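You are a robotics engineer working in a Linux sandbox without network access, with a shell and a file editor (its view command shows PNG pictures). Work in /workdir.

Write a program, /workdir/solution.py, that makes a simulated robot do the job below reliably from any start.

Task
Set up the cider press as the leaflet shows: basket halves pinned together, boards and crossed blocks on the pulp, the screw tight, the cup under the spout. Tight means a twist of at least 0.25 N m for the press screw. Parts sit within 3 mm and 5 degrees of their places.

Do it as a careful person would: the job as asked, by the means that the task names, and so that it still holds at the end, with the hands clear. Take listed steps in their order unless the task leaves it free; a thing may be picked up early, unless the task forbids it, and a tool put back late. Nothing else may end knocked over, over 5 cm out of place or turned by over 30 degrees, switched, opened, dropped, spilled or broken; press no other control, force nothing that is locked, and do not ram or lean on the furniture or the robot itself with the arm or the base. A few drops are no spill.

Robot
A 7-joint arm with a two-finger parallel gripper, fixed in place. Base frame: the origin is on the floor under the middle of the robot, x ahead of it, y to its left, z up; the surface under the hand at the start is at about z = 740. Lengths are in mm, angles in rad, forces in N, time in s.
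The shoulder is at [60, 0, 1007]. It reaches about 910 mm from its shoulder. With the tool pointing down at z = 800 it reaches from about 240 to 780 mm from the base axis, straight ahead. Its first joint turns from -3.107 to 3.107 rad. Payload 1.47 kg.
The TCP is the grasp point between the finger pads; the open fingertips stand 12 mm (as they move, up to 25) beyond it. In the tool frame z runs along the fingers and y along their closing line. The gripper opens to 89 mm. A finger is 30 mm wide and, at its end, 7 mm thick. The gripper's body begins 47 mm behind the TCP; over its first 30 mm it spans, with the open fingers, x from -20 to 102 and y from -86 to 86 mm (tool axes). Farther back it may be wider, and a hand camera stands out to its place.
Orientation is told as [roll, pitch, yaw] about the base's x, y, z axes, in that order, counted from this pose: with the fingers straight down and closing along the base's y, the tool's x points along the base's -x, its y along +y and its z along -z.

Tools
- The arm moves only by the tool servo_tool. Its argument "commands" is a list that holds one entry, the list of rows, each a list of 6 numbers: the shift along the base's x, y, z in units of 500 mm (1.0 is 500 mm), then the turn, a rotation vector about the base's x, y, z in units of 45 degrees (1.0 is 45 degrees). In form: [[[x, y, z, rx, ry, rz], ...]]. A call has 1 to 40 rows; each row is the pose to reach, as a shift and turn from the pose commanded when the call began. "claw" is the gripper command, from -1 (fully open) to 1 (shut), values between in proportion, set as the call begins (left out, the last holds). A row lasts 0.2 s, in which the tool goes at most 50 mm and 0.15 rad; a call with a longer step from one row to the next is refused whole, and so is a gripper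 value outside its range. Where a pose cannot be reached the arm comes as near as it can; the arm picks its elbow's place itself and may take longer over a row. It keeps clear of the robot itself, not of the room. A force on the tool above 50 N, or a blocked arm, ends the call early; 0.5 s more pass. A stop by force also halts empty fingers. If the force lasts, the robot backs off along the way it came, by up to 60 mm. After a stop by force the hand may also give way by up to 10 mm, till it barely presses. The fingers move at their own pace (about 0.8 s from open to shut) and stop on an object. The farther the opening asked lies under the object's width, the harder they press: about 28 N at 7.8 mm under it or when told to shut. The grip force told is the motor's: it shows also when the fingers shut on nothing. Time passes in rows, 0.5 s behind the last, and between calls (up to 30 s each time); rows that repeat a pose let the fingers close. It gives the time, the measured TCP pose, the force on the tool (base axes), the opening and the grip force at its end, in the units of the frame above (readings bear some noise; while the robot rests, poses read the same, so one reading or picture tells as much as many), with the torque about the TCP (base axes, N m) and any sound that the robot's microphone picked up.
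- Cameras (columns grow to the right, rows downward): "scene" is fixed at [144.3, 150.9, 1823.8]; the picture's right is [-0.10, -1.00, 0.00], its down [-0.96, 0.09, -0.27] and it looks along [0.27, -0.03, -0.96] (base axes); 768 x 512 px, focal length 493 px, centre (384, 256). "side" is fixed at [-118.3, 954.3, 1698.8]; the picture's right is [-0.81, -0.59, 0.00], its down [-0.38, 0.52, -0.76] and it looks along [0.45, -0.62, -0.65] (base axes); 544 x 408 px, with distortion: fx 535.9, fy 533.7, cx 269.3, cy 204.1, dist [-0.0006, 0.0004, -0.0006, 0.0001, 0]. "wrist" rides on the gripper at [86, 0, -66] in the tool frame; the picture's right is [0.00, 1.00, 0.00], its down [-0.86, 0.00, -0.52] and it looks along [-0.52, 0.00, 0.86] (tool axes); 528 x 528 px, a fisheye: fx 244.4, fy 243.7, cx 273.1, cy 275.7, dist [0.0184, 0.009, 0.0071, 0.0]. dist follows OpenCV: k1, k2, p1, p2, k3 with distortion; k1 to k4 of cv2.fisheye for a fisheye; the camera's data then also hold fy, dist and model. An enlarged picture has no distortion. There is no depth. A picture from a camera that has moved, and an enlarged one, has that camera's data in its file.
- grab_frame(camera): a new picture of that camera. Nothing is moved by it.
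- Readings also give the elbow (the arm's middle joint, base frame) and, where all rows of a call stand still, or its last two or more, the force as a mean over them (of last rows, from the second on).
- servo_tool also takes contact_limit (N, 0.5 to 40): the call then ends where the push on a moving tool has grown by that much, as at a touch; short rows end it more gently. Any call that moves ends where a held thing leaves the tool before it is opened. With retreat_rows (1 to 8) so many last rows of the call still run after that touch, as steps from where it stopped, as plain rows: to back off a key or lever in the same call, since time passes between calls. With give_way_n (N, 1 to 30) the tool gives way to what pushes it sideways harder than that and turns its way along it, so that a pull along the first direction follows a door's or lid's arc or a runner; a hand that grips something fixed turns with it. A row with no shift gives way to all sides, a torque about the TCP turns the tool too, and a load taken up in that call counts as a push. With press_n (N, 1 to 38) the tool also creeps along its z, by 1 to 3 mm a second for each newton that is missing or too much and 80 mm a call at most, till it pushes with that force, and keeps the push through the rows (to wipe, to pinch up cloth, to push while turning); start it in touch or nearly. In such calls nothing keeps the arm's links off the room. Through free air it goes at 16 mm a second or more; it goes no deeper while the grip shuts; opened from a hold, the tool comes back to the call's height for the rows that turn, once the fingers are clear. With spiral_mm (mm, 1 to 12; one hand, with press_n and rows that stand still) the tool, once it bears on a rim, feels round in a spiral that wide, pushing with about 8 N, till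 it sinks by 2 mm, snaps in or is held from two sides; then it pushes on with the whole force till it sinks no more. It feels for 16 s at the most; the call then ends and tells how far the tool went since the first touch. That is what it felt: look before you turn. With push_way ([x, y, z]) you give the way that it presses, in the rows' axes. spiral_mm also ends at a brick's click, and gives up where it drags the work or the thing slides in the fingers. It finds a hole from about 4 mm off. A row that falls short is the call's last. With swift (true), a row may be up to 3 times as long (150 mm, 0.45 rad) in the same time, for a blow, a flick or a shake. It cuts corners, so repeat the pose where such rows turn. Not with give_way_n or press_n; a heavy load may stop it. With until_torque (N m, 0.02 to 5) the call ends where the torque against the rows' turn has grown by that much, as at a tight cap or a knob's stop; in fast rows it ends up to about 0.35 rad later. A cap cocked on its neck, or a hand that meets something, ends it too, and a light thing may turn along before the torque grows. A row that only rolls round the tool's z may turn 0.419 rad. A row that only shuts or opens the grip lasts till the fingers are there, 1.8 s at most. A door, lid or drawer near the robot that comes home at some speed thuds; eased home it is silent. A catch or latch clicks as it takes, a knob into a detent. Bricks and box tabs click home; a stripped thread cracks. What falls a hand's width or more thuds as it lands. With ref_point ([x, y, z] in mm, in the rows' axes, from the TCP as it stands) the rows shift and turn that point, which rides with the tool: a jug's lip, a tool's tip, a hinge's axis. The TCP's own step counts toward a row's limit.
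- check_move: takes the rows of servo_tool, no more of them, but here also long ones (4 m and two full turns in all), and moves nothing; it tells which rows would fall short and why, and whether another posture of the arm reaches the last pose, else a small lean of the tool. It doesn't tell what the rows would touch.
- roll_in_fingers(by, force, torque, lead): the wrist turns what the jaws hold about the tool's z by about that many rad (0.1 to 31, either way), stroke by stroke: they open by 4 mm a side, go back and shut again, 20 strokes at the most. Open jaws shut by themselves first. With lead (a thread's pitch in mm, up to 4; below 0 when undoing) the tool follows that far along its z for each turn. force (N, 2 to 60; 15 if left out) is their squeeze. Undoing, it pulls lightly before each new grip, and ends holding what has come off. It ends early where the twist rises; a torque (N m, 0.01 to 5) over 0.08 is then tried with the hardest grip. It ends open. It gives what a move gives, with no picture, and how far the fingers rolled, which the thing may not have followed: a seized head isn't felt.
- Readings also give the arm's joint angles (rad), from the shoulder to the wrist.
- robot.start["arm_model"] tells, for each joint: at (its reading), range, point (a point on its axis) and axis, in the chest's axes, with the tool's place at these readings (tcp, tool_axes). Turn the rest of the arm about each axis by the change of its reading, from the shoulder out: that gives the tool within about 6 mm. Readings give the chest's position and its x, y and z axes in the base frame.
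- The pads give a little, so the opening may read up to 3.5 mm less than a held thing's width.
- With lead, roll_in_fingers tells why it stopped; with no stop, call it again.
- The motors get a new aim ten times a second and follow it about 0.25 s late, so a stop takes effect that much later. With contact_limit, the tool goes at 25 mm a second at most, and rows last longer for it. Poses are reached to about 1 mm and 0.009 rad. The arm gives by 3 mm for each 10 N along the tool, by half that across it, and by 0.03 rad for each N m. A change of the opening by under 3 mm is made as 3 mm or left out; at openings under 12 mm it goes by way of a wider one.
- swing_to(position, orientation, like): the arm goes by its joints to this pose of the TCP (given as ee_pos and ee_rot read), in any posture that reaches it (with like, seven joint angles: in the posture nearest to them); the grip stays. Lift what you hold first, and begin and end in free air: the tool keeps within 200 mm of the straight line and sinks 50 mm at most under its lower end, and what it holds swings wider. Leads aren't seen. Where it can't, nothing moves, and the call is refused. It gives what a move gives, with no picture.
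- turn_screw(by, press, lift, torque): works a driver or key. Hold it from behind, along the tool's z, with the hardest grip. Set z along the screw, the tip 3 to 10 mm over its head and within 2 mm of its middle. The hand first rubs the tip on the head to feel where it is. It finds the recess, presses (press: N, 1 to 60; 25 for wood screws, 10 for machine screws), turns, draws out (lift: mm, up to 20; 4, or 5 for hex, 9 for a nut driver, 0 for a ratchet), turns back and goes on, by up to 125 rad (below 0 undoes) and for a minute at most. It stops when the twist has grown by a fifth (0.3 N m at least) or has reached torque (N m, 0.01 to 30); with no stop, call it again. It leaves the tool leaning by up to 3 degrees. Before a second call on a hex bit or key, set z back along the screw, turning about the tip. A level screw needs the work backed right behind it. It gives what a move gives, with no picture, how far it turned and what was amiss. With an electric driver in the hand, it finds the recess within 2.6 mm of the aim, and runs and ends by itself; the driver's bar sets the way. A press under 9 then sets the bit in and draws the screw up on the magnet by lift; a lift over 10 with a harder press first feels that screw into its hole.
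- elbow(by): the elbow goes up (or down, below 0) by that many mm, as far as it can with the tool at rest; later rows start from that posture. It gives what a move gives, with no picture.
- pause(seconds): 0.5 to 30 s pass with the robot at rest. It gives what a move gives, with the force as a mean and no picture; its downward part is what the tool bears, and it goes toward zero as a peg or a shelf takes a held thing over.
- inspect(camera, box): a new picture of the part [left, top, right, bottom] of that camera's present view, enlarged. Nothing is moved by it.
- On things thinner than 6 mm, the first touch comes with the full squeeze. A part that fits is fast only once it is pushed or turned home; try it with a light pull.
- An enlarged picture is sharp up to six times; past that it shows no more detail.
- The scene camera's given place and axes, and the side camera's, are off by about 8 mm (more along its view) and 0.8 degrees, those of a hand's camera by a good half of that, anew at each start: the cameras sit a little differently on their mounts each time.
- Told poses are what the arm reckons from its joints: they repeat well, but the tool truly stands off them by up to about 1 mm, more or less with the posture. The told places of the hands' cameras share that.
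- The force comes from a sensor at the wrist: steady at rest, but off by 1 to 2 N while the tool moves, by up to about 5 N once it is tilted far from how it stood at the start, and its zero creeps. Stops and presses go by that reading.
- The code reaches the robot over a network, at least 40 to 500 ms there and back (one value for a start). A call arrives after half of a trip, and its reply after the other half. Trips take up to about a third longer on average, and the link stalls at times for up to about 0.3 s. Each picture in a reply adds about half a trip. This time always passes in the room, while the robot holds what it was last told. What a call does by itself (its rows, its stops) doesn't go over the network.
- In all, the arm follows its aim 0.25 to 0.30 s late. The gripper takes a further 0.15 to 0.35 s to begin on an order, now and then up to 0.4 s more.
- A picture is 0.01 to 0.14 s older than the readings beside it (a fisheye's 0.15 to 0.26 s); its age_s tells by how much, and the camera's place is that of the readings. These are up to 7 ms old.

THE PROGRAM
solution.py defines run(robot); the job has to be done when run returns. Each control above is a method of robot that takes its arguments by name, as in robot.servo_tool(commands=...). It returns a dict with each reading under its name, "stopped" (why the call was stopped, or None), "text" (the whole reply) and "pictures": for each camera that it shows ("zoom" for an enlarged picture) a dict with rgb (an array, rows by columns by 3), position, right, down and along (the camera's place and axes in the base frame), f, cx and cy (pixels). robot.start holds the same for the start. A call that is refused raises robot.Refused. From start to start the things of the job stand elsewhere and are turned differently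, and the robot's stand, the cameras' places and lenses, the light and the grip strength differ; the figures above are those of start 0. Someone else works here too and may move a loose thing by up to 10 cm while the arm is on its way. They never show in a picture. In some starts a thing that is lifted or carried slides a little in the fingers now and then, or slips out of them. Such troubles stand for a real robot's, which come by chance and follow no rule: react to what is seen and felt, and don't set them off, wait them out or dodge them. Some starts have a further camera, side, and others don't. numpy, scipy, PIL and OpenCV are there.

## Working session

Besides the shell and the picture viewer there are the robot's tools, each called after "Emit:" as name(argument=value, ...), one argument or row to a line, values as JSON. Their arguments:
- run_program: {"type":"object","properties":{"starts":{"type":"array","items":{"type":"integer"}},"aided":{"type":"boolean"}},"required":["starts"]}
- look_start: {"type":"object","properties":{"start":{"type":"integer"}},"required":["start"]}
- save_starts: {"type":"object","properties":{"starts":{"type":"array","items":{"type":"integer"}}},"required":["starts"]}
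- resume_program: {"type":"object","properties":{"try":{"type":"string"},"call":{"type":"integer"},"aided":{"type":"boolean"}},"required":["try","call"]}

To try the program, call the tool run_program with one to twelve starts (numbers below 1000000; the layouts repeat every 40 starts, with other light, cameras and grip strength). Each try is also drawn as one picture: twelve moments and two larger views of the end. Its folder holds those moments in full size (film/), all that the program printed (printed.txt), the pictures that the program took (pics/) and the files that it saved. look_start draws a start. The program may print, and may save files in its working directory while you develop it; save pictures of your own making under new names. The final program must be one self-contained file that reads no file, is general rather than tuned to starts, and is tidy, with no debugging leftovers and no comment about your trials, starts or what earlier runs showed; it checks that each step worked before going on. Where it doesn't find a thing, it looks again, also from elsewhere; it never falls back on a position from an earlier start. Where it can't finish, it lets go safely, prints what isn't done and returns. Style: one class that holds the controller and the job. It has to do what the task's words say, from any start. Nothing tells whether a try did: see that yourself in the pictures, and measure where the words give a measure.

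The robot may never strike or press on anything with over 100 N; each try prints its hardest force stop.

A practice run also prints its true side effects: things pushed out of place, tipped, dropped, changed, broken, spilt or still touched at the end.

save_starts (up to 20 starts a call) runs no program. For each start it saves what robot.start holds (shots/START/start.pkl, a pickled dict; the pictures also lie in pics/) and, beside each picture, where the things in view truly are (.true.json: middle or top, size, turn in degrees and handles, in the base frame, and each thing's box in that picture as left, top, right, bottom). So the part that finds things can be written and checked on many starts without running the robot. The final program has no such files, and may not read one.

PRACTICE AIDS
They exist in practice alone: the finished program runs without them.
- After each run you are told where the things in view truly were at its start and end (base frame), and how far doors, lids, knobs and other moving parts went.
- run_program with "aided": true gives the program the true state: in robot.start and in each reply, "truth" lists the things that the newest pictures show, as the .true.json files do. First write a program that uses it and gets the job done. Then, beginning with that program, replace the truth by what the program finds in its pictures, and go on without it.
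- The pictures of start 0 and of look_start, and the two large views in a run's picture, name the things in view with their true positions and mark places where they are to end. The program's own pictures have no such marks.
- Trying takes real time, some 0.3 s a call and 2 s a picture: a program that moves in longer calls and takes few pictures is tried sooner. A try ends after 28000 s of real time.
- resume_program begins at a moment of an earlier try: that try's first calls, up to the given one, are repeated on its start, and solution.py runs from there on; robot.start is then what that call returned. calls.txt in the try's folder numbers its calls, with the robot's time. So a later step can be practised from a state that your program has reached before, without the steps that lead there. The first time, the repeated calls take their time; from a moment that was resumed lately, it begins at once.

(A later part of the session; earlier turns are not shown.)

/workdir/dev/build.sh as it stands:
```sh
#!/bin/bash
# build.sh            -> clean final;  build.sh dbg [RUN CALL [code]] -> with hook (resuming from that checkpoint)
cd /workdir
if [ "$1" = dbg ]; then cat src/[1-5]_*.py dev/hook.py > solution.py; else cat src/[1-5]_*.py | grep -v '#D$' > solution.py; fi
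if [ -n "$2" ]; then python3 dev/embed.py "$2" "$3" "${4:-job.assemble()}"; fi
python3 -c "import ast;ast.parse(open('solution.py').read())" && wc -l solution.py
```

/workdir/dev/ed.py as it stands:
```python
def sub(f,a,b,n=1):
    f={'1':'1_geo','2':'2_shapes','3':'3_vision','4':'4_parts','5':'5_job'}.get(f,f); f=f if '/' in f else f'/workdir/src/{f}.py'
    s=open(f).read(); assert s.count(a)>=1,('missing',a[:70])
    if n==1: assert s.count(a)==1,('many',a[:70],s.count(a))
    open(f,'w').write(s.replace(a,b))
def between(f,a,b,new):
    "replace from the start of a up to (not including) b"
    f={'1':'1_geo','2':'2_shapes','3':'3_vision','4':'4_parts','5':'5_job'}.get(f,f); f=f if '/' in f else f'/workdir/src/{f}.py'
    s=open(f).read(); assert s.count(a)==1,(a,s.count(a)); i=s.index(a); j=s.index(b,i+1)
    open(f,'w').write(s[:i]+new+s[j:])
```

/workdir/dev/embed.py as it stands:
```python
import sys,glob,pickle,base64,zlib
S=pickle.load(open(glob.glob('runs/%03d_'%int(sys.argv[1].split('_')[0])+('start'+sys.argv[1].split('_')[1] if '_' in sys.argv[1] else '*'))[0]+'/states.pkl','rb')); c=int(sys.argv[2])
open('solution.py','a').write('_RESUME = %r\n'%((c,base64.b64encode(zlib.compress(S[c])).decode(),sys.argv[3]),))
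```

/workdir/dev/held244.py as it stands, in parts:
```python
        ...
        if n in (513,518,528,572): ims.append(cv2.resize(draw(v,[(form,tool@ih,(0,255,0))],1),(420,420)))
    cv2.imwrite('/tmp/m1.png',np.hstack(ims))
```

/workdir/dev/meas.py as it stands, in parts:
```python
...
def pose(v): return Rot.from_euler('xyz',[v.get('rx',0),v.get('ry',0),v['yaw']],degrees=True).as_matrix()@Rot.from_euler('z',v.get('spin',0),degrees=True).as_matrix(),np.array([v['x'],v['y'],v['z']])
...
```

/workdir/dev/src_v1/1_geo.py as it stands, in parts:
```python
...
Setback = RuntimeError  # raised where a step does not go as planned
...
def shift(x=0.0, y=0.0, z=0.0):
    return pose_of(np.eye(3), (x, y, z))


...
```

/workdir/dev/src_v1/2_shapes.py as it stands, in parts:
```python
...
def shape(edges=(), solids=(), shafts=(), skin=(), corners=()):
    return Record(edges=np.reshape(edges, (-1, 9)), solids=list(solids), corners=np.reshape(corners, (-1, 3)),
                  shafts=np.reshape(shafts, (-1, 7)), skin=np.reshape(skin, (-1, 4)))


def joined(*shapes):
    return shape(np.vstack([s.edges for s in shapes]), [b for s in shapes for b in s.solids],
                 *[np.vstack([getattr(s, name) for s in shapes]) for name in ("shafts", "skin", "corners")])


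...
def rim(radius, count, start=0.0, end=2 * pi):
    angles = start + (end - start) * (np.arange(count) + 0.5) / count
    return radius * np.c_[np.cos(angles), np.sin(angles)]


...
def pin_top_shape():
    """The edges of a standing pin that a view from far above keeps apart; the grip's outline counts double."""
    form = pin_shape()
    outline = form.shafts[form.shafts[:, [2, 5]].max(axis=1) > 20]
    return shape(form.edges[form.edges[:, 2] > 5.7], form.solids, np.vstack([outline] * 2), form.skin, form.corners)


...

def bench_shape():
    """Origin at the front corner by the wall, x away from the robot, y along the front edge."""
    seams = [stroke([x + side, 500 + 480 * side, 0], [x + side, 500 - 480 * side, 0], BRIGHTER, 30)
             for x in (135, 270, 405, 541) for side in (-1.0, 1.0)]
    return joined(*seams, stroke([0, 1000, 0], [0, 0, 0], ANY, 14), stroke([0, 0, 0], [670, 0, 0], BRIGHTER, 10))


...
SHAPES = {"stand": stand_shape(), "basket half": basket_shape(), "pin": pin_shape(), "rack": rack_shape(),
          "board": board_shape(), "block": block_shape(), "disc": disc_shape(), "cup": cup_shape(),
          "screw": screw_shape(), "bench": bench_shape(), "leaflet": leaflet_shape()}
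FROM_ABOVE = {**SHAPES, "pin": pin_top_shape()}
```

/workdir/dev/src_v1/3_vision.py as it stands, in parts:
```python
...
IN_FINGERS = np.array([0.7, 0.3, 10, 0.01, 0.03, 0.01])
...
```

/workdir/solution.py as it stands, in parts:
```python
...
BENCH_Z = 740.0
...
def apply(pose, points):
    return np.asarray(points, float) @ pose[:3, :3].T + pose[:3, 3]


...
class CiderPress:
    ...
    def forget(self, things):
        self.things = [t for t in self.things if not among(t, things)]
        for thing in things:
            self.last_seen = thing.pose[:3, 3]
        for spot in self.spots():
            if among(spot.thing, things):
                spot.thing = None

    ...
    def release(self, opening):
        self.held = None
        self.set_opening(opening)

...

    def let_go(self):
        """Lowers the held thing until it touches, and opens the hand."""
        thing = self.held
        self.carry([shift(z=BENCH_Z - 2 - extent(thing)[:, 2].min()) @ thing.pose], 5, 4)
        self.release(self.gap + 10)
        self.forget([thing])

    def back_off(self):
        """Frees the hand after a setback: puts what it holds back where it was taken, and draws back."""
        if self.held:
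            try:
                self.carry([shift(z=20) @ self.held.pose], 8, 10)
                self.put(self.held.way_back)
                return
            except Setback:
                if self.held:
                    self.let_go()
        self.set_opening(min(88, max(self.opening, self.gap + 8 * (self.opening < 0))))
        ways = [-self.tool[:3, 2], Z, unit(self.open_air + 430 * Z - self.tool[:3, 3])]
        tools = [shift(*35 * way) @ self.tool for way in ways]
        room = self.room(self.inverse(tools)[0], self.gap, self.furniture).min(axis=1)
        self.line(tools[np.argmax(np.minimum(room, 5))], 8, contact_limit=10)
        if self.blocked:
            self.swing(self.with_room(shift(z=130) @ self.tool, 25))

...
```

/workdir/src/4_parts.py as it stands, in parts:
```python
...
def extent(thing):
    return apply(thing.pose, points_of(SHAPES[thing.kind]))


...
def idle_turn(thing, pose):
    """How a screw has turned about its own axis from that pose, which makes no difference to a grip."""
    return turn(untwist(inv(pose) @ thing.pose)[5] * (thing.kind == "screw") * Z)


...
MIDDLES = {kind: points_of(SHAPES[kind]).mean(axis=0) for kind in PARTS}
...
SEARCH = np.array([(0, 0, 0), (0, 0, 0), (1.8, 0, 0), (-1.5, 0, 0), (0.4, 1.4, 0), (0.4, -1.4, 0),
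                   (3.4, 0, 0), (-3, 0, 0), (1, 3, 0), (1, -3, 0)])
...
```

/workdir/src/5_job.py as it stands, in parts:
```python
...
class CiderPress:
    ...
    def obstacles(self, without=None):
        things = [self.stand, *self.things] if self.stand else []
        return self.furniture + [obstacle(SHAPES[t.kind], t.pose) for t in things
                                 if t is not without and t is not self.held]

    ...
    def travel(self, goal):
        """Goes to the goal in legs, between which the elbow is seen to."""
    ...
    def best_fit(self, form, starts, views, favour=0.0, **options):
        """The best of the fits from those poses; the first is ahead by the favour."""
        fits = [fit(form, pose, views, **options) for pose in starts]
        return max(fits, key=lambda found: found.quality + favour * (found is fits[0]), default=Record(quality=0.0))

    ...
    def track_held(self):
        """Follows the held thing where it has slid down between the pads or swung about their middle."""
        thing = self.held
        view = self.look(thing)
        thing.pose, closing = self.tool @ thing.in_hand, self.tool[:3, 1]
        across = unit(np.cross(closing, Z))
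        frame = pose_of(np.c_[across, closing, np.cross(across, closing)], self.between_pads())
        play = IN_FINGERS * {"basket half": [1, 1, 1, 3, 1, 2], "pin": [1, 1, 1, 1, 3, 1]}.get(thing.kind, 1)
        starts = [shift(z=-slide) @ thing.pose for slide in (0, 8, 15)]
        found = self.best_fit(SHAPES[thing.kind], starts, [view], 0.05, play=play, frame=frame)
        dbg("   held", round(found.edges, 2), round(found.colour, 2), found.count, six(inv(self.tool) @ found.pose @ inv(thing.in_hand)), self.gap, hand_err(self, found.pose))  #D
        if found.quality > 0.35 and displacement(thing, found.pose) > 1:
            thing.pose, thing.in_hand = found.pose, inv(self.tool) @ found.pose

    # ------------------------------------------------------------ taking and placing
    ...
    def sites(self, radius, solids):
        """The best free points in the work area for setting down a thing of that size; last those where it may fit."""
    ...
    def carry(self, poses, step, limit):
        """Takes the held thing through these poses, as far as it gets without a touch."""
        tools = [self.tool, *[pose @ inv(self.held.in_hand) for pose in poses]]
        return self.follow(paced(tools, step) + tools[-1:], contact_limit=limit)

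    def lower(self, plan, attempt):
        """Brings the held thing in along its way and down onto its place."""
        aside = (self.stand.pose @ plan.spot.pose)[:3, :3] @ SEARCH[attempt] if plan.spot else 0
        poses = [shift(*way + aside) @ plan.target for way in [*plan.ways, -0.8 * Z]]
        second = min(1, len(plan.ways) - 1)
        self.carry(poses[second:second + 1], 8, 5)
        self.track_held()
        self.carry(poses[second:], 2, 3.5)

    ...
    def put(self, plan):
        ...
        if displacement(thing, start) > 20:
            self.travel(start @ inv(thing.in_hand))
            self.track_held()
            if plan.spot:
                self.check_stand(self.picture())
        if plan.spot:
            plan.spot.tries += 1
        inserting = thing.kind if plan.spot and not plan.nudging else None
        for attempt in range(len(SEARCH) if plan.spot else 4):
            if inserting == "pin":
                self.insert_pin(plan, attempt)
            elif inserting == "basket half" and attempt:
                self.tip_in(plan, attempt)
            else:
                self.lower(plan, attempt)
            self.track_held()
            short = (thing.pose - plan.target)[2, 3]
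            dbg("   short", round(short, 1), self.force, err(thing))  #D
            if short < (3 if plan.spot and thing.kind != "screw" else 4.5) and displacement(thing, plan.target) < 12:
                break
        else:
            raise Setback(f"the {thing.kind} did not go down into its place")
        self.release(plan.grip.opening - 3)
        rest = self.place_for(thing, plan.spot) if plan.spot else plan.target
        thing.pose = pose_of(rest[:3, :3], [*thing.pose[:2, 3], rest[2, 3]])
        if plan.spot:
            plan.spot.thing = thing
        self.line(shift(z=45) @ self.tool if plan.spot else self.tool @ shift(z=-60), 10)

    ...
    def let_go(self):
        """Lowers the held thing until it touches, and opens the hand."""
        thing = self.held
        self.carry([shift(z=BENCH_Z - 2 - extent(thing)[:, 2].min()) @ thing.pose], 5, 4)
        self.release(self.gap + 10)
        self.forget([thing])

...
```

```bash
cd /workdir/dev; export OMP_NUM_THREADS=1; cat > /tmp/e.py <<'E'
from ed import *
sub('2','''def bench_shape():''','''def screw_tip_shape():
    """The rim where the thread meets the chamfer: seen from the knob, it is the end of the screw."""
    x, y = rim(1, 40).T
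    return shape(np.c_[5.2 * x, 5.2 * y, 4.4 + 0 * x, -y, x, np.zeros((len(x), 4))])


def bench_shape():''')
sub('2','''FROM_ABOVE = {**SHAPES, "pin": pin_top_shape()}
''','''FROM_ABOVE = {**SHAPES, "pin": pin_top_shape()}
IN_HAND = {**SHAPES, "screw": joined(SHAPES["screw"], screw_tip_shape())}
''')
sub('5','''        """Follows the held thing where it has slid down between the pads or swung about their middle."""''',
'''        """Follows the held thing where it has slid down between the pads, rolled, or swung about their middle."""''')
sub('5','''        play = IN_FINGERS * {"basket half": [1, 1, 1, 3, 1, 2], "pin": [1, 1, 1, 1, 3, 1]}.get(thing.kind, 1)
''','''        looser = {"basket half": [1, 1, 1, 3, 1, 2], "pin": [1, 1, 1, 1, 3, 1], "screw": [1, 1, 1, 1, 1, 26]}
        play = IN_FINGERS * looser.get(thing.kind, 1)
''')
sub('5','''found = self.best_fit(SHAPES[thing.kind], starts, [view], 0.05, play=play, frame=frame)''','''found = self.best_fit(IN_HAND[thing.kind], starts, [view], 0.05, play=play, frame=frame)''')
sub('5','''            thing.pose, thing.in_hand = found.pose, inv(self.tool) @ found.pose
''','''            thing.pose = found.pose @ inv(idle_turn(Record(kind=thing.kind, pose=found.pose), thing.pose))
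            thing.in_hand = inv(self.tool) @ thing.pose
''')
sub('5','''        aside = (self.stand.pose @ plan.spot.pose)[:3, :3] @ SEARCH[attempt] if plan.spot else 0
''','''        aside = (self.stand.pose @ plan.spot.pose if plan.spot else self.stand.pose)[:3, :3] @ SEARCH[attempt]
''')
sub('5','for attempt in range(len(SEARCH) if plan.spot else 4):','for attempt in range(len(SEARCH)):')
sub('5','''        else:
            raise Setback(f"the {thing.kind} did not go down into its place")''','''        else:
            self.carry([shift(*way + aside) @ plan.target for way in plan.ways[::-1]], 8, 10)
            raise Setback(f"the {thing.kind} did not go down into its place")'''.replace("            self.carry([shift(*way + aside)","            aside = (thing.pose - plan.target)[:3, 3] * [1, 1, 0]\n            self.carry([shift(*way + aside)").replace("for way in plan.ways[::-1]]","for way in plan.ways[::-1] if way[2] > short]"))
sub('5','''        """Lowers the held thing until it touches, and opens the hand."""
        thing = self.held
''','''        """Lowers the held thing until it touches, and opens the hand; what cannot stand, on a free site."""
        thing = self.held
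        if thing.kind in ("pin", "screw"):
            with suppress(Setback, StopIteration):
                site = next(self.sites(60, [planes for body in self.obstacles()[1:] for planes in body.solids]))
                self.travel(shift(*site + 60 * Z - thing.pose[:3, 3]) @ self.tool)
''')
E
PYTHONPATH=.:$PYTHONPATH python3 /tmp/e.py; cd ..; grep -n "def note" -A32 src/5_job.py | grep -v "#D" | cut -d- -f2-; grep -n "def travel" -A11 src/5_job.py | grep -v "#D"| cut -d- -f2-; grep -n "def forget" -A7 src/5_job.py | cut -d- -f2-; grep -n "did not go down" -B3 src/5_job.py | cut -d- -f2-
```

```text
121:    def note(self, reply):
        """Takes in the readings of a reply. They are noisy, so a tool pose that agrees with them is kept."""
        self.joints, self.gap = np.array(reply["joint angles"]), reply["finger_gap"]
        self.blocked = "blocked" in str(reply["stopped"])
        read = pose_of(Rotation.from_euler("xyz", reply["ee_rot"]).as_matrix(), reply["ee_pos"]) @ TOOL_DOWN
        way, angle = apart(read, self.tool)
        if reply["stopped"] or way > 1.5 or angle > 0.008:
            self.tool = read
        if self.held:
            self.held.pose = self.tool @ self.held.in_hand
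            if self.gap < self.held.grip_gap - 4 or "left the tool" in str(reply["stopped"]):
                lost, self.held = self.held, None
                self.forget([lost])
                self.last_seen = None
                raise Setback(f"the {lost.kind} has slipped out")
        return reply

    def follow(self, poses, **options):
        """Runs the tool through the poses, one a row. Tells whether it got through without a stop."""
        for first in range(0, len(poses), 40):
            chunk = poses[first:first + 40]
            rows = [[*(p[:3, 3] - self.tool[:3, 3]) / 500, *untwist(p @ inv(self.tool))[3:] / (pi / 4)] for p in chunk]
            self.tool = chunk[-1]
            reply = self.note(self.robot.servo_tool(commands=[np.round(rows, 6).tolist()], **options))
            if reply["stopped"]:
                return False
        return apart(self.tool, poses[-1])[0] < 8

    def line(self, goal, step=20.0, **options):
        return self.follow(paced([self.tool, goal], step) + [goal], **options)
-
659:    def note_pushed(self, change):
        for thing in [self.stand, *self.placed()]:
            thing.pose = change @ thing.pose

    def review(self):
        """Looks down on the press, and measures against the stand where each part on it lies."""
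        self.set_opening(88)
        self.travel(self.vantage(self.stand.pose[:3, 3] - 20 * self.ahead, pi, 0, 450))
        wide = self.picture()
        self.follow_stand(wide)
        view = self.look(self.stand, *self.placed())
        view.pose = self.stand.pose @ inv(self.check_stand(view)) @ view.pose
        for step, (kind, spots) in enumerate(self.steps):
            for thing in [spot.thing for spot in spots if spot.thing]:
                found = self.refit(kind, thing.pose, [view], 4, [thing], shapes=FROM_ABOVE)
                if found.quality > 0.45 and found.count > 40:
                    thing.pose = found.pose
                elif found.count > 40 and step >= self.begun() and kind != "screw":
                    self.track_askew(thing, view)
        if not self.missing():
            self.remember("press", wide)

    def track_askew(self, thing, view):
        """Fits a thing that has not come down flat at its place."""
        found = fit(SHAPES[thing.kind], thing.pose, [view], self.solids(thing.pose, [thing]), ANYHOW, 11)
        if found.quality < 0.65:
            self.forget([thing])
            raise Setback(f"the {thing.kind} is not in its place")
        thing.pose = found.pose

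    def track(self, thing, view, reach=6.0, rise=0.02):
211:    def travel(self, goal):
        """Goes to the goal in legs, between which the elbow is seen to."""
        tools = self.route(goal)
        turned = np.cumsum([apart(a, b)[1] for a, b in zip(tools, tools[1:])])
        count = int(turned[-1] / 1.7) + 1
        for leg in np.split(tools[1:], np.searchsorted(turned, turned[-1] * np.arange(1, count) / count)):
            self.right_elbow()
            if len(leg) and not self.follow(paced([self.tool, *leg], 35 if self.held else 48) + [leg[-1]]):
                raise Setback("the arm was stopped on its way")
        self.right_elbow()

    def right_elbow(self):
431:    def forget(self, things):
        self.things = [t for t in self.things if not among(t, things)]
        for thing in things:
            self.last_seen = thing.pose[:3, 3]
        for spot in self.spots():
            if among(spot.thing, things):
                spot.thing = None

        else:
            aside = (thing.pose - plan.target)[:3, 3] * [1, 1, 0]
            self.carry([shift(*way + aside) @ plan.target for way in plan.ways[::-1] if way[2] > short], 8, 10)
1115:            raise Setback(f"the {thing.kind} did not go down into its place")
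```

```bash
cd /workdir/dev; export OMP_NUM_THREADS=1; cat > /tmp/e.py <<'E'
from ed import *
sub('5','''            aside = (thing.pose - plan.target)[:3, 3] * [1, 1, 0]
            self.carry([shift(*way + aside) @ plan.target for way in plan.ways[::-1] if way[2] > short], 8, 10)
''','''            if short < plan.ways[-1][2] - 15 or short < 15:  # it is in part way, and has to come out as it went in
                self.carry([shift(*way) @ thing.pose for way in plan.ways[::-1]], 8, 10)
'''.replace("            if short < plan.ways[-1][2] - 15 or short < 15:  #","            if short < 20:  #"))
between('5','    def let_go(self):','    def back_off(self):','''    def let_go(self):
        """Lowers the held thing until it touches, and opens the hand; what cannot stand, on a free site."""
        thing = self.held
        if thing.kind in ("pin", "screw"):
            with suppress(Setback, StopIteration):
                site = next(self.sites(60, [planes for body in self.obstacles()[1:] for planes in body.solids]))
                self.travel(shift(*site + 90 * Z - apply(thing.pose, MIDDLES[thing.kind])) @ self.tool)
        if self.held:
            self.carry([shift(z=BENCH_Z - 2 - extent(thing)[:, 2].min()) @ thing.pose], 5, 4)
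            self.release(self.gap + 10)
            self.forget([thing])

''')
E
PYTHONPATH=.:$PYTHONPATH python3 /tmp/e.py; cd ..; grep -n "^MIDDLES" -A2 src/4_parts.py | cut -c1-150
cat > dev/jam.py <<'E'

# practice only: the first insertion of the screw is judged to have failed, and in odd starts so is putting it back
_put = CiderPress.put
_jam = Record(n=0)
def _failing_put(self, plan):
    if plan.thing.kind == "screw" and (plan.spot and _jam.n == 0 or _jam.n == 1 and self.stand.pose[1, 3] < 80):
        _jam.n += 1
        plan = Record(**{**plan.__dict__, "target": shift(z=-30 if not plan.spot else 0) @ plan.target})
        if plan.spot:
            plan.target = shift(z=-12) @ plan.target; plan.ways = np.array(plan.ways) + 12 * Z
            keep = SEARCH.copy(); globals()["SEARCH"] = SEARCH[:2]
        else:
            plan.ways = np.array(plan.ways) + 30 * Z
            keep = SEARCH.copy(); globals()["SEARCH"] = SEARCH[:1]
        try:
            return _put(self, plan)
        finally:
            globals()["SEARCH"] = keep
    return _put(self, plan)
CiderPress.put = _failing_put
E
dev/build.sh dbg; cat dev/jam.py >> solution.py; python3 -m py_compile solution.py
```

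```text
137:MIDDLES = {kind: points_of(SHAPES[kind]).mean(axis=0) for kind in PARTS}
138-INSIDES = {kind: inside_of(SHAPES[kind]) for kind in PARTS}
139-# For each kind: into how many turns it looks the same, and the offsets from its place by which it comes in.
2252 solution.py
```

```bash
cd /workdir/dev; export OMP_NUM_THREADS=1; cat > /tmp/e.py <<'E'
from ed import *
sub('5','''                self.travel(shift(*site + 90 * Z - apply(thing.pose, MIDDLES[thing.kind])) @ self.tool)
''','''                aside = (site - apply(thing.pose, MIDDLES[thing.kind]))[:2]
                self.travel(shift(*aside, BENCH_Z + 40 - extent(thing)[:, 2].min()) @ self.tool)
''')
E
PYTHONPATH=.:$PYTHONPATH python3 /tmp/e.py; cd ..; dev/build.sh dbg; cat dev/jam.py >> solution.py; python3 -m py_compile solution.py
```

```text
2253 solution.py
```

Emit:
run_program(
  starts=[244,245,126,249],
  aided=true,
)

```text
start 244: the program ran to its end; ended at 1335 s after 588 calls; force stops 0; side effects: none; picture: runs/044_start244/film.png
truly, at the start (base frame, mm): press stand middle [486.0, 107.0, 824.0], turned -101.0 degrees; basket half middle [565.0, 378.0, 795.0], turned -86.0 degrees; pressing board middle [327.0, 359.0, 753.0], turned -1.0 degrees; basket half middle [766.0, -43.0, 795.0], turned -47.0 degrees; pressing board middle [436.0, -278.0, 753.0], turned 38.0 degrees; pressing block middle [275.0, 69.0, 750.0], turned 35.0 degrees; pressing block middle [264.0, 255.0, 750.0], turned -52.0 degrees; pressing block middle [350.0, 473.0, 750.0], turned 66.0 degrees; pressing block middle [472.0, 442.0, 750.0], turned -147.0 degrees; thrust disc middle [427.0, -100.0, 749.0], turned -95.0 degrees; locking pin middle [288.0, -74.0, 782.0], turned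 -87.0 degrees; locking pin middle [291.0, -129.0, 782.0], turned -87.0 degrees; juice cup middle [454.0, 320.0, 766.0], turned -116.0 degrees; press screw middle [295.0, -199.0, 801.0], turned -87.0 degrees; pin rack middle [292.0, -139.0, 760.0], turned -87.0 degrees
truly, at the end (base frame, mm): press stand middle [485.0, 107.0, 824.0], turned -102.0 degrees; basket half middle [478.0, 108.0, 879.0], turned 78.0 degrees; pressing board middle [484.0, 107.0, 912.0], turned 79.0 degrees; basket half middle [551.0, 93.0, 879.0], turned -102.0 degrees; pressing board middle [546.0, 95.0, 912.0], turned -101.0 degrees; pressing block middle [541.0, 95.0, 955.0], turned -11.0 degrees; pressing block middle [490.0, 106.0, 955.0], turned -11.0 degrees; pressing block middle [520.0, 126.0, 935.0], turned -102.0 degrees; pressing block middle [510.0, 75.0, 935.0], turned 79.0 degrees; thrust disc middle [515.0, 101.0, 974.0], turned -17.0 degrees; locking pin middle [497.0, 19.0, 924.0], turned -98.0 degrees; locking pin middle [532.0, 181.0, 924.0], turned -99.0 degrees; juice cup middle [381.0, 127.0, 782.0], turned 83.0 degrees; press screw middle [515.0, 101.0, 950.0], turned 128.0 degrees; pin rack middle [292.0, -139.0, 760.0], turned -87.0 degrees
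The cider press is set up.

start 245: the program ran to its end; ended at 1178 s after 460 calls; force stops 0; side effects: none; picture: runs/044_start245/film.png
truly, at the start (base frame, mm): press stand middle [546.0, 37.0, 824.0], turned -89.0 degrees; basket half middle [614.0, 286.0, 795.0], turned -111.0 degrees; pressing board middle [474.0, 395.0, 753.0], turned -91.0 degrees; basket half middle [671.0, -250.0, 795.0], turned 54.0 degrees; pressing board middle [498.0, -276.0, 753.0], turned -172.0 degrees; pressing block middle [477.0, 178.0, 750.0], turned 90.0 degrees; pressing block middle [338.0, 7.0, 750.0], turned 167.0 degrees; pressing block middle [321.0, 318.0, 750.0], turned -55.0 degrees; pressing block middle [402.0, 367.0, 750.0], turned -176.0 degrees; thrust disc middle [496.0, -155.0, 749.0], turned -84.0 degrees; locking pin middle [365.0, -127.0, 782.0], turned -91.0 degrees; locking pin middle [364.0, -182.0, 782.0], turned -91.0 degrees; juice cup middle [428.0, 250.0, 766.0], turned -178.0 degrees; press screw middle [363.0, -252.0, 801.0], turned -91.0 degrees
truly, at the end (base frame, mm): press stand middle [545.0, 36.0, 824.0], turned -89.0 degrees; basket half middle [538.0, 35.0, 879.0], turned 92.0 degrees; pressing board middle [543.0, 36.0, 912.0], turned 91.0 degrees; basket half middle [613.0, 37.0, 879.0], turned -89.0 degrees; pressing board middle [607.0, 37.0, 912.0], turned -89.0 degrees; pressing block middle [550.0, 35.0, 955.0], turned 1.0 degrees; pressing block middle [601.0, 37.0, 955.0], turned -179.0 degrees; pressing block middle [576.0, 63.0, 935.0], turned -89.0 degrees; pressing block middle [576.0, 10.0, 935.0], turned 91.0 degrees; thrust disc middle [576.0, 36.0, 974.0], turned 97.0 degrees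; locking pin middle [577.0, -47.0, 924.0], turned -88.0 degrees; locking pin middle [573.0, 119.0, 924.0], turned -90.0 degrees; juice cup middle [441.0, 35.0, 782.0], turned -59.0 degrees; press screw middle [575.0, 37.0, 950.0], turned -24.0 degrees; leaflet middle [816.0, 178.0, 873.0], turned -90.0 degrees; pin rack middle [364.0, -192.0, 760.0], turned -91.0 degrees
The cider press is set up.

start 126: the program ran to its end; ended at 1057 s after 494 calls; force stops 0; side effects: none; picture: runs/044_start126/film.png
truly, at the start (base frame, mm): press stand middle [558.0, 41.0, 824.0], turned -88.0 degrees; basket half middle [690.0, 307.0, 795.0], turned 112.0 degrees; pressing board middle [519.0, 334.0, 753.0], turned -78.0 degrees; basket half middle [693.0, -209.0, 795.0], turned 129.0 degrees; pressing board middle [541.0, -299.0, 753.0], turned -76.0 degrees; pressing block middle [540.0, 228.0, 750.0], turned 99.0 degrees; pressing block middle [403.0, 266.0, 750.0], turned -129.0 degrees; pressing block middle [357.0, 357.0, 750.0], turned 38.0 degrees; pressing block middle [407.0, 442.0, 750.0], turned 93.0 degrees; thrust disc middle [525.0, -140.0, 749.0], turned -90.0 degrees; locking pin middle [402.0, -154.0, 782.0], turned -89.0 degrees; locking pin middle [403.0, -209.0, 782.0], turned -89.0 degrees; juice cup middle [365.0, 28.0, 766.0], turned -86.0 degrees; press screw middle [398.0, -348.0, 758.0], turned 62.0 degrees; pin rack middle [403.0, -219.0, 760.0], turned -89.0 degrees
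truly, at the end (base frame, mm): press stand middle [557.0, 41.0, 824.0], turned -88.0 degrees; basket half middle [550.0, 41.0, 879.0], turned 92.0 degrees; pressing board middle [555.0, 41.0, 912.0], turned 92.0 degrees; basket half middle [626.0, 43.0, 879.0], turned -89.0 degrees; pressing board middle [619.0, 43.0, 912.0], turned -88.0 degrees; pressing block middle [561.0, 42.0, 955.0], turned -178.0 degrees; pressing block middle [613.0, 43.0, 955.0], turned 2.0 degrees; pressing block middle [589.0, 16.0, 935.0], turned -88.0 degrees; pressing block middle [587.0, 68.0, 935.0], turned 92.0 degrees; thrust disc middle [588.0, 42.0, 974.0], turned 31.0 degrees; locking pin middle [590.0, -40.0, 924.0], turned -89.0 degrees; locking pin middle [585.0, 125.0, 924.0], turned -87.0 degrees; juice cup middle [453.0, 38.0, 782.0], turned -25.0 degrees; press screw middle [587.0, 42.0, 950.0], turned 111.0 degrees; pin rack middle [403.0, -219.0, 760.0], turned -89.0 degrees
The cider press is set up.

start 249: the program ran to its end; ended at 823 s after 339 calls; force stops 0; side effects: none; picture: runs/044_start249/film.png
truly, at the start (base frame, mm): press stand middle [407.0, 477.0, 824.0], turned -45.0 degrees; basket half middle [262.0, 790.0, 795.0], turned -17.0 degrees; pressing board middle [147.0, 710.0, 753.0], turned 120.0 degrees; basket half middle [681.0, 409.0, 795.0], turned -45.0 degrees; pressing board middle [688.0, 221.0, 753.0], turned -117.0 degrees; pressing block middle [295.0, 315.0, 750.0], turned 22.0 degrees; pressing block middle [42.0, 579.0, 750.0], turned 165.0 degrees; pressing block middle [194.0, 557.0, 750.0], turned -57.0 degrees; pressing block middle [147.0, 444.0, 750.0], turned 34.0 degrees; thrust disc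 middle [550.0, 348.0, 749.0], turned 144.0 degrees; locking pin middle [472.0, 194.0, 782.0], turned -51.0 degrees; locking pin middle [507.0, 151.0, 782.0], turned -51.0 degrees; juice cup middle [282.0, 593.0, 766.0], turned 46.0 degrees; press screw middle [551.0, 97.0, 801.0], turned -51.0 degrees; pin rack middle [513.0, 144.0, 760.0], turned -51.0 degrees
truly, at the end (base frame, mm): press stand middle [407.0, 477.0, 824.0], turned -45.0 degrees; basket half middle [455.0, 525.0, 879.0], turned -45.0 degrees; pressing board middle [147.0, 710.0, 753.0], turned 120.0 degrees; basket half middle [401.0, 472.0, 879.0], turned 135.0 degrees; pressing board middle [688.0, 221.0, 753.0], turned -117.0 degrees; pressing block middle [295.0, 315.0, 750.0], turned 22.0 degrees; pressing block middle [42.0, 579.0, 750.0], turned 165.0 degrees; pressing block middle [194.0, 557.0, 750.0], turned -57.0 degrees; pressing block middle [147.0, 444.0, 750.0], turned 34.0 degrees; thrust disc middle [580.0, 280.0, 749.0], turned -156.0 degrees; locking pin middle [487.0, 439.0, 924.0], turned -43.0 degrees; locking pin middle [483.0, 398.0, 762.0], turned 103.0 degrees; juice cup middle [282.0, 593.0, 766.0], turned 46.0 degrees; press screw middle [551.0, 97.0, 801.0], turned -51.0 degrees
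Stopped, because no grip was found for the pin. Not done: pin, board, board, block, block, block, block, disc, screw, cup, tightening the screw.
```

```bash
cd /workdir; for s in 244 245 126; do echo == $s; grep -A400 "grip screw" runs/044_start$s/dbg.txt | grep "short\|SETB\|grip " | cut -c1-100 | tr -s ' ' | head -12; done; echo; grep "SETB\|grip pin\|identif\|accept\|found" runs/044_start249/dbg.txt | cut -c1-150 | tr -s ' ' | head -20
```

```text
== 244
473 grip screw [0.0 -0.0 124.9 | 0.0 -0.0 150.0] 68 1.05 to [0.0 0.0 162.0 | 0.0 0.0 0.0] 
494 short 10.8 [ 0.7 0. -1.3] E(-0.4 -1.3 0.4) z160.9
501 short 10.8 [ 1.6 -0.8 -1.1] E(-0.6 -1.3 0.3) z160.8
502 SETBACK the screw did not go down into its place 
511 short 0.0 [ 0.6 -0.2 -0.1] E(-0.6 -0.5 -0.5) z0.0
518 grip screw [-2.2 1.3 124.6 | -3.9 -14.7 -29.8] 68 1.93 to [0.0 0.0 162.0 | 0.0 0.0 0.0] 
540 short -1.1 [-0.1 -0.8 -2.5] E(-0.7 0.2 0.4) z160.9
560 grip cup [2.1 -1.2 49.2 | 19.6 -5.3 148.9] 66 1.86 to [135.0 0.0 16.0 | 0.0 0.0 0.0] 
580 short -0.0 [ 0.8 -0.2 0.1] E(1.6 -0.4 -0.0) z16.0
== 245
332 grip screw [-0.0 -0.0 124.9 | 0.0 -0.0 90.0] 68 1.05 to [0.0 0.0 162.0 | 0.0 0.0 0.0] 
354 short 10.9 [ 0.3 -0.5 0.2] E(-1.0 -0.6 0.4) z160.9
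361 short 10.8 [ 0. 0.8 -0.9] E(-0.3 -0.9 0.3) z160.8
362 SETBACK the screw did not go down into its place 
372 short 30.1 [-0.1 0.1 0.2] E(-0.4 -0.8 -0.4) z0.1
395 grip screw [2.2 1.3 124.6 | -19.6 -5.3 -148.9] 68 1.93 to [0.0 0.0 162.0 | 0.0 0.0 0.0] 
414 short -0.7 [-1. 0.7 0.6] E(-0.9 0.7 0.8) z161.3
435 grip cup [12.0 20.8 56.7 | 0.0 -0.0 150.0] 19 1.92 to [135.0 0.0 16.0 | 0.0 0.0 0.0] 
454 short 0.1 [-0.5 0. 0.3] E(0.2 -1.2 0.1) z16.1
== 126
330 grip screw [-7.1 -9.8 76.4 | 32.9 -64.5 47.0] 25 5.42 to [423.5 276.5 746.1 | -84.4 -6.7 67.0] 
351 short -0.5 [ 1.2 0. -0.4] E(-0.4 -0.7 0.0) z5.6
354 SETBACK the screw is not where it was 
368 grip screw [-7.1 2.8 120.9 | -9.4 -49.4 -20.2] 63 1.84 to [0.0 0.0 162.0 | 0.0 0.0 0.0] 
389 short 11.6 [-0.1 0.3 0.4] E(-0.8 -0.4 1.1) z161.6
393 short 11.5 [ 0.4 0.4 -1.9] E(-0.7 -0.1 1.0) z161.5
394 SETBACK the screw did not go down into its place 
404 short 30.0 [ 1.6 -0.6 0. ] E(-0.9 -0.6 -0.1) z6.0
428 grip screw [-4.5 2.1 123.1 | -6.5 -29.5 -24.1] 63 2.01 to [0.0 0.0 162.0 | 0.0 0.0 0.0] 
449 short -1.0 [ 1.1 0.6 -1.6] E(-0.4 -0.4 0.5) z161.0
470 grip cup [-12.0 20.8 56.7 | -0.0 -0.0 -150.0] 19 2.01 to [135.0 0.0 16.0 | 0.0 0.0 0.0] 
488 short -0.0 [ 1.1 -0.6 2.3] E(-0.3 -1.0 -0.0) z16.0

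 50 SETBACK the basket half is not where it was 
115 grip pin [-0.0 0.0 40.3 | 0.0 -0.0 0.0] 36 1.66 to [0.0 83.0 182.0 | 0.0 0.0 90.0] 
129 SETBACK the pin has slipped out 
159 identify pin 4 [488. 406. 6.] 0.79 485 [484.7 397.8 763.2 | 7.7 -87.9 6.2] E(-0.3 -0.5 1.2) z23.2
162 grip pin [-0.0 -3.8 42.6 | 7.9 7.9 -89.8] 22 1.32 to [0.0 83.0 182.0 | 0.0 0.0 90.0] 
213 SETBACK no grip was found for the pin 
230 identify pin 4 [485. 398. 6.] 0.86 500 [484.6 397.6 762.7 | 7.7 -89.4 6.9] E(-0.4 -0.7 0.7) z22.7
233 SETBACK no grip was found for the pin 
262 identify pin 4 [489. 405. 6.] 0.77 529 [484.2 397.8 762.6 | 7.7 -86.8 6.5] E(-0.7 -0.5 0.7) z22.6
265 SETBACK no grip was found for the pin 
282 identify pin 4 [484. 398. 6.] 0.85 546 [484.4 397.6 763.1 | 6.6 -89.4 8.2] E(-0.6 -0.8 1.1) z23.1
285 SETBACK no grip was found for the pin 
314 identify pin 4 [489. 406. 6.] 0.78 525 [484.4 397.9 762.7 | 6.8 -86.9 6.8] E(-0.6 -0.4 0.8) z22.7
317 SETBACK no grip was found for the pin 
334 identify pin 4 [484. 398. 6.] 0.82 534 [484.4 397.5 763.2 | 4.5 -88.3 9.7] E(-0.6 -0.8 1.3) z23.2
337 SETBACK no grip was found for the pin 
```

```bash
cd /workdir/runs/044_start249; python3 - <<'E'
import cv2,glob,numpy as np
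fs=sorted(glob.glob('pics/*_zoom.png'),key=lambda f:int(f.split('/')[-1].split('_')[0]))
fs=[f for f in fs if 285<int(f.split('/')[-1].split('_')[0])][:40:4][:8]
T=[]
for f in fs:
    im=cv2.imread(f); s=320/max(im.shape); t=np.zeros((320,320,3),np.uint8); im=cv2.resize(im,None,fx=s,fy=s,interpolation=cv2.INTER_AREA); t[:im.shape[0],:im.shape[1]]=im[:320,:320]; cv2.putText(t,f[5:9],(2,14),0,.5,(0,255,255),1); T.append(t)
T+=[T[0]*0]*(-len(T)%4); cv2.imwrite('/tmp/m1.png',np.vstack([np.hstack(T[i:i+4]) for i in range(0,len(T),4)]))
E
```

```text
(no output)
```

View /tmp/m1.png

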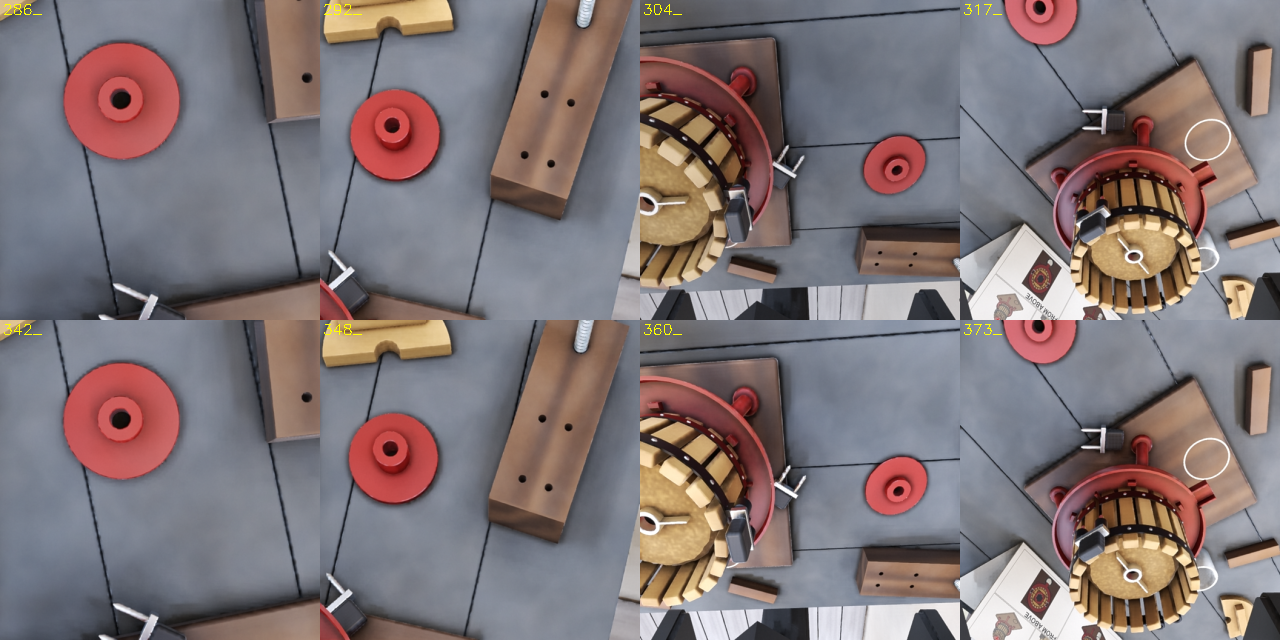

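```bash
cd /workdir; ls; cat dev/build.sh; wc -l src/*.py solution.py
```

```text
__pycache__
dev
pics
runs
shots
solution.py
src
start0
#!/bin/bash
# build.sh            -> clean final;  build.sh dbg [RUN CALL [code]] -> with hook (resuming from that checkpoint)
cd /workdir
if [ "$1" = dbg ]; then cat src/[1-5]_*.py dev/hook.py > solution.py; else cat src/[1-5]_*.py | grep -v '#D$' > solution.py; fi
if [ -n "$2" ]; then python3 dev/embed.py "$2" "$3" "${4:-job.assemble()}"; fi
python3 -c "import ast;ast.parse(open('solution.py').read())" && wc -l solution.py
    76 src/1_geo.py
   265 src/2_shapes.py
   291 src/3_vision.py
   263 src/4_parts.py
  1284 src/5_job.py
  2273 solution.py
  4452 total
```

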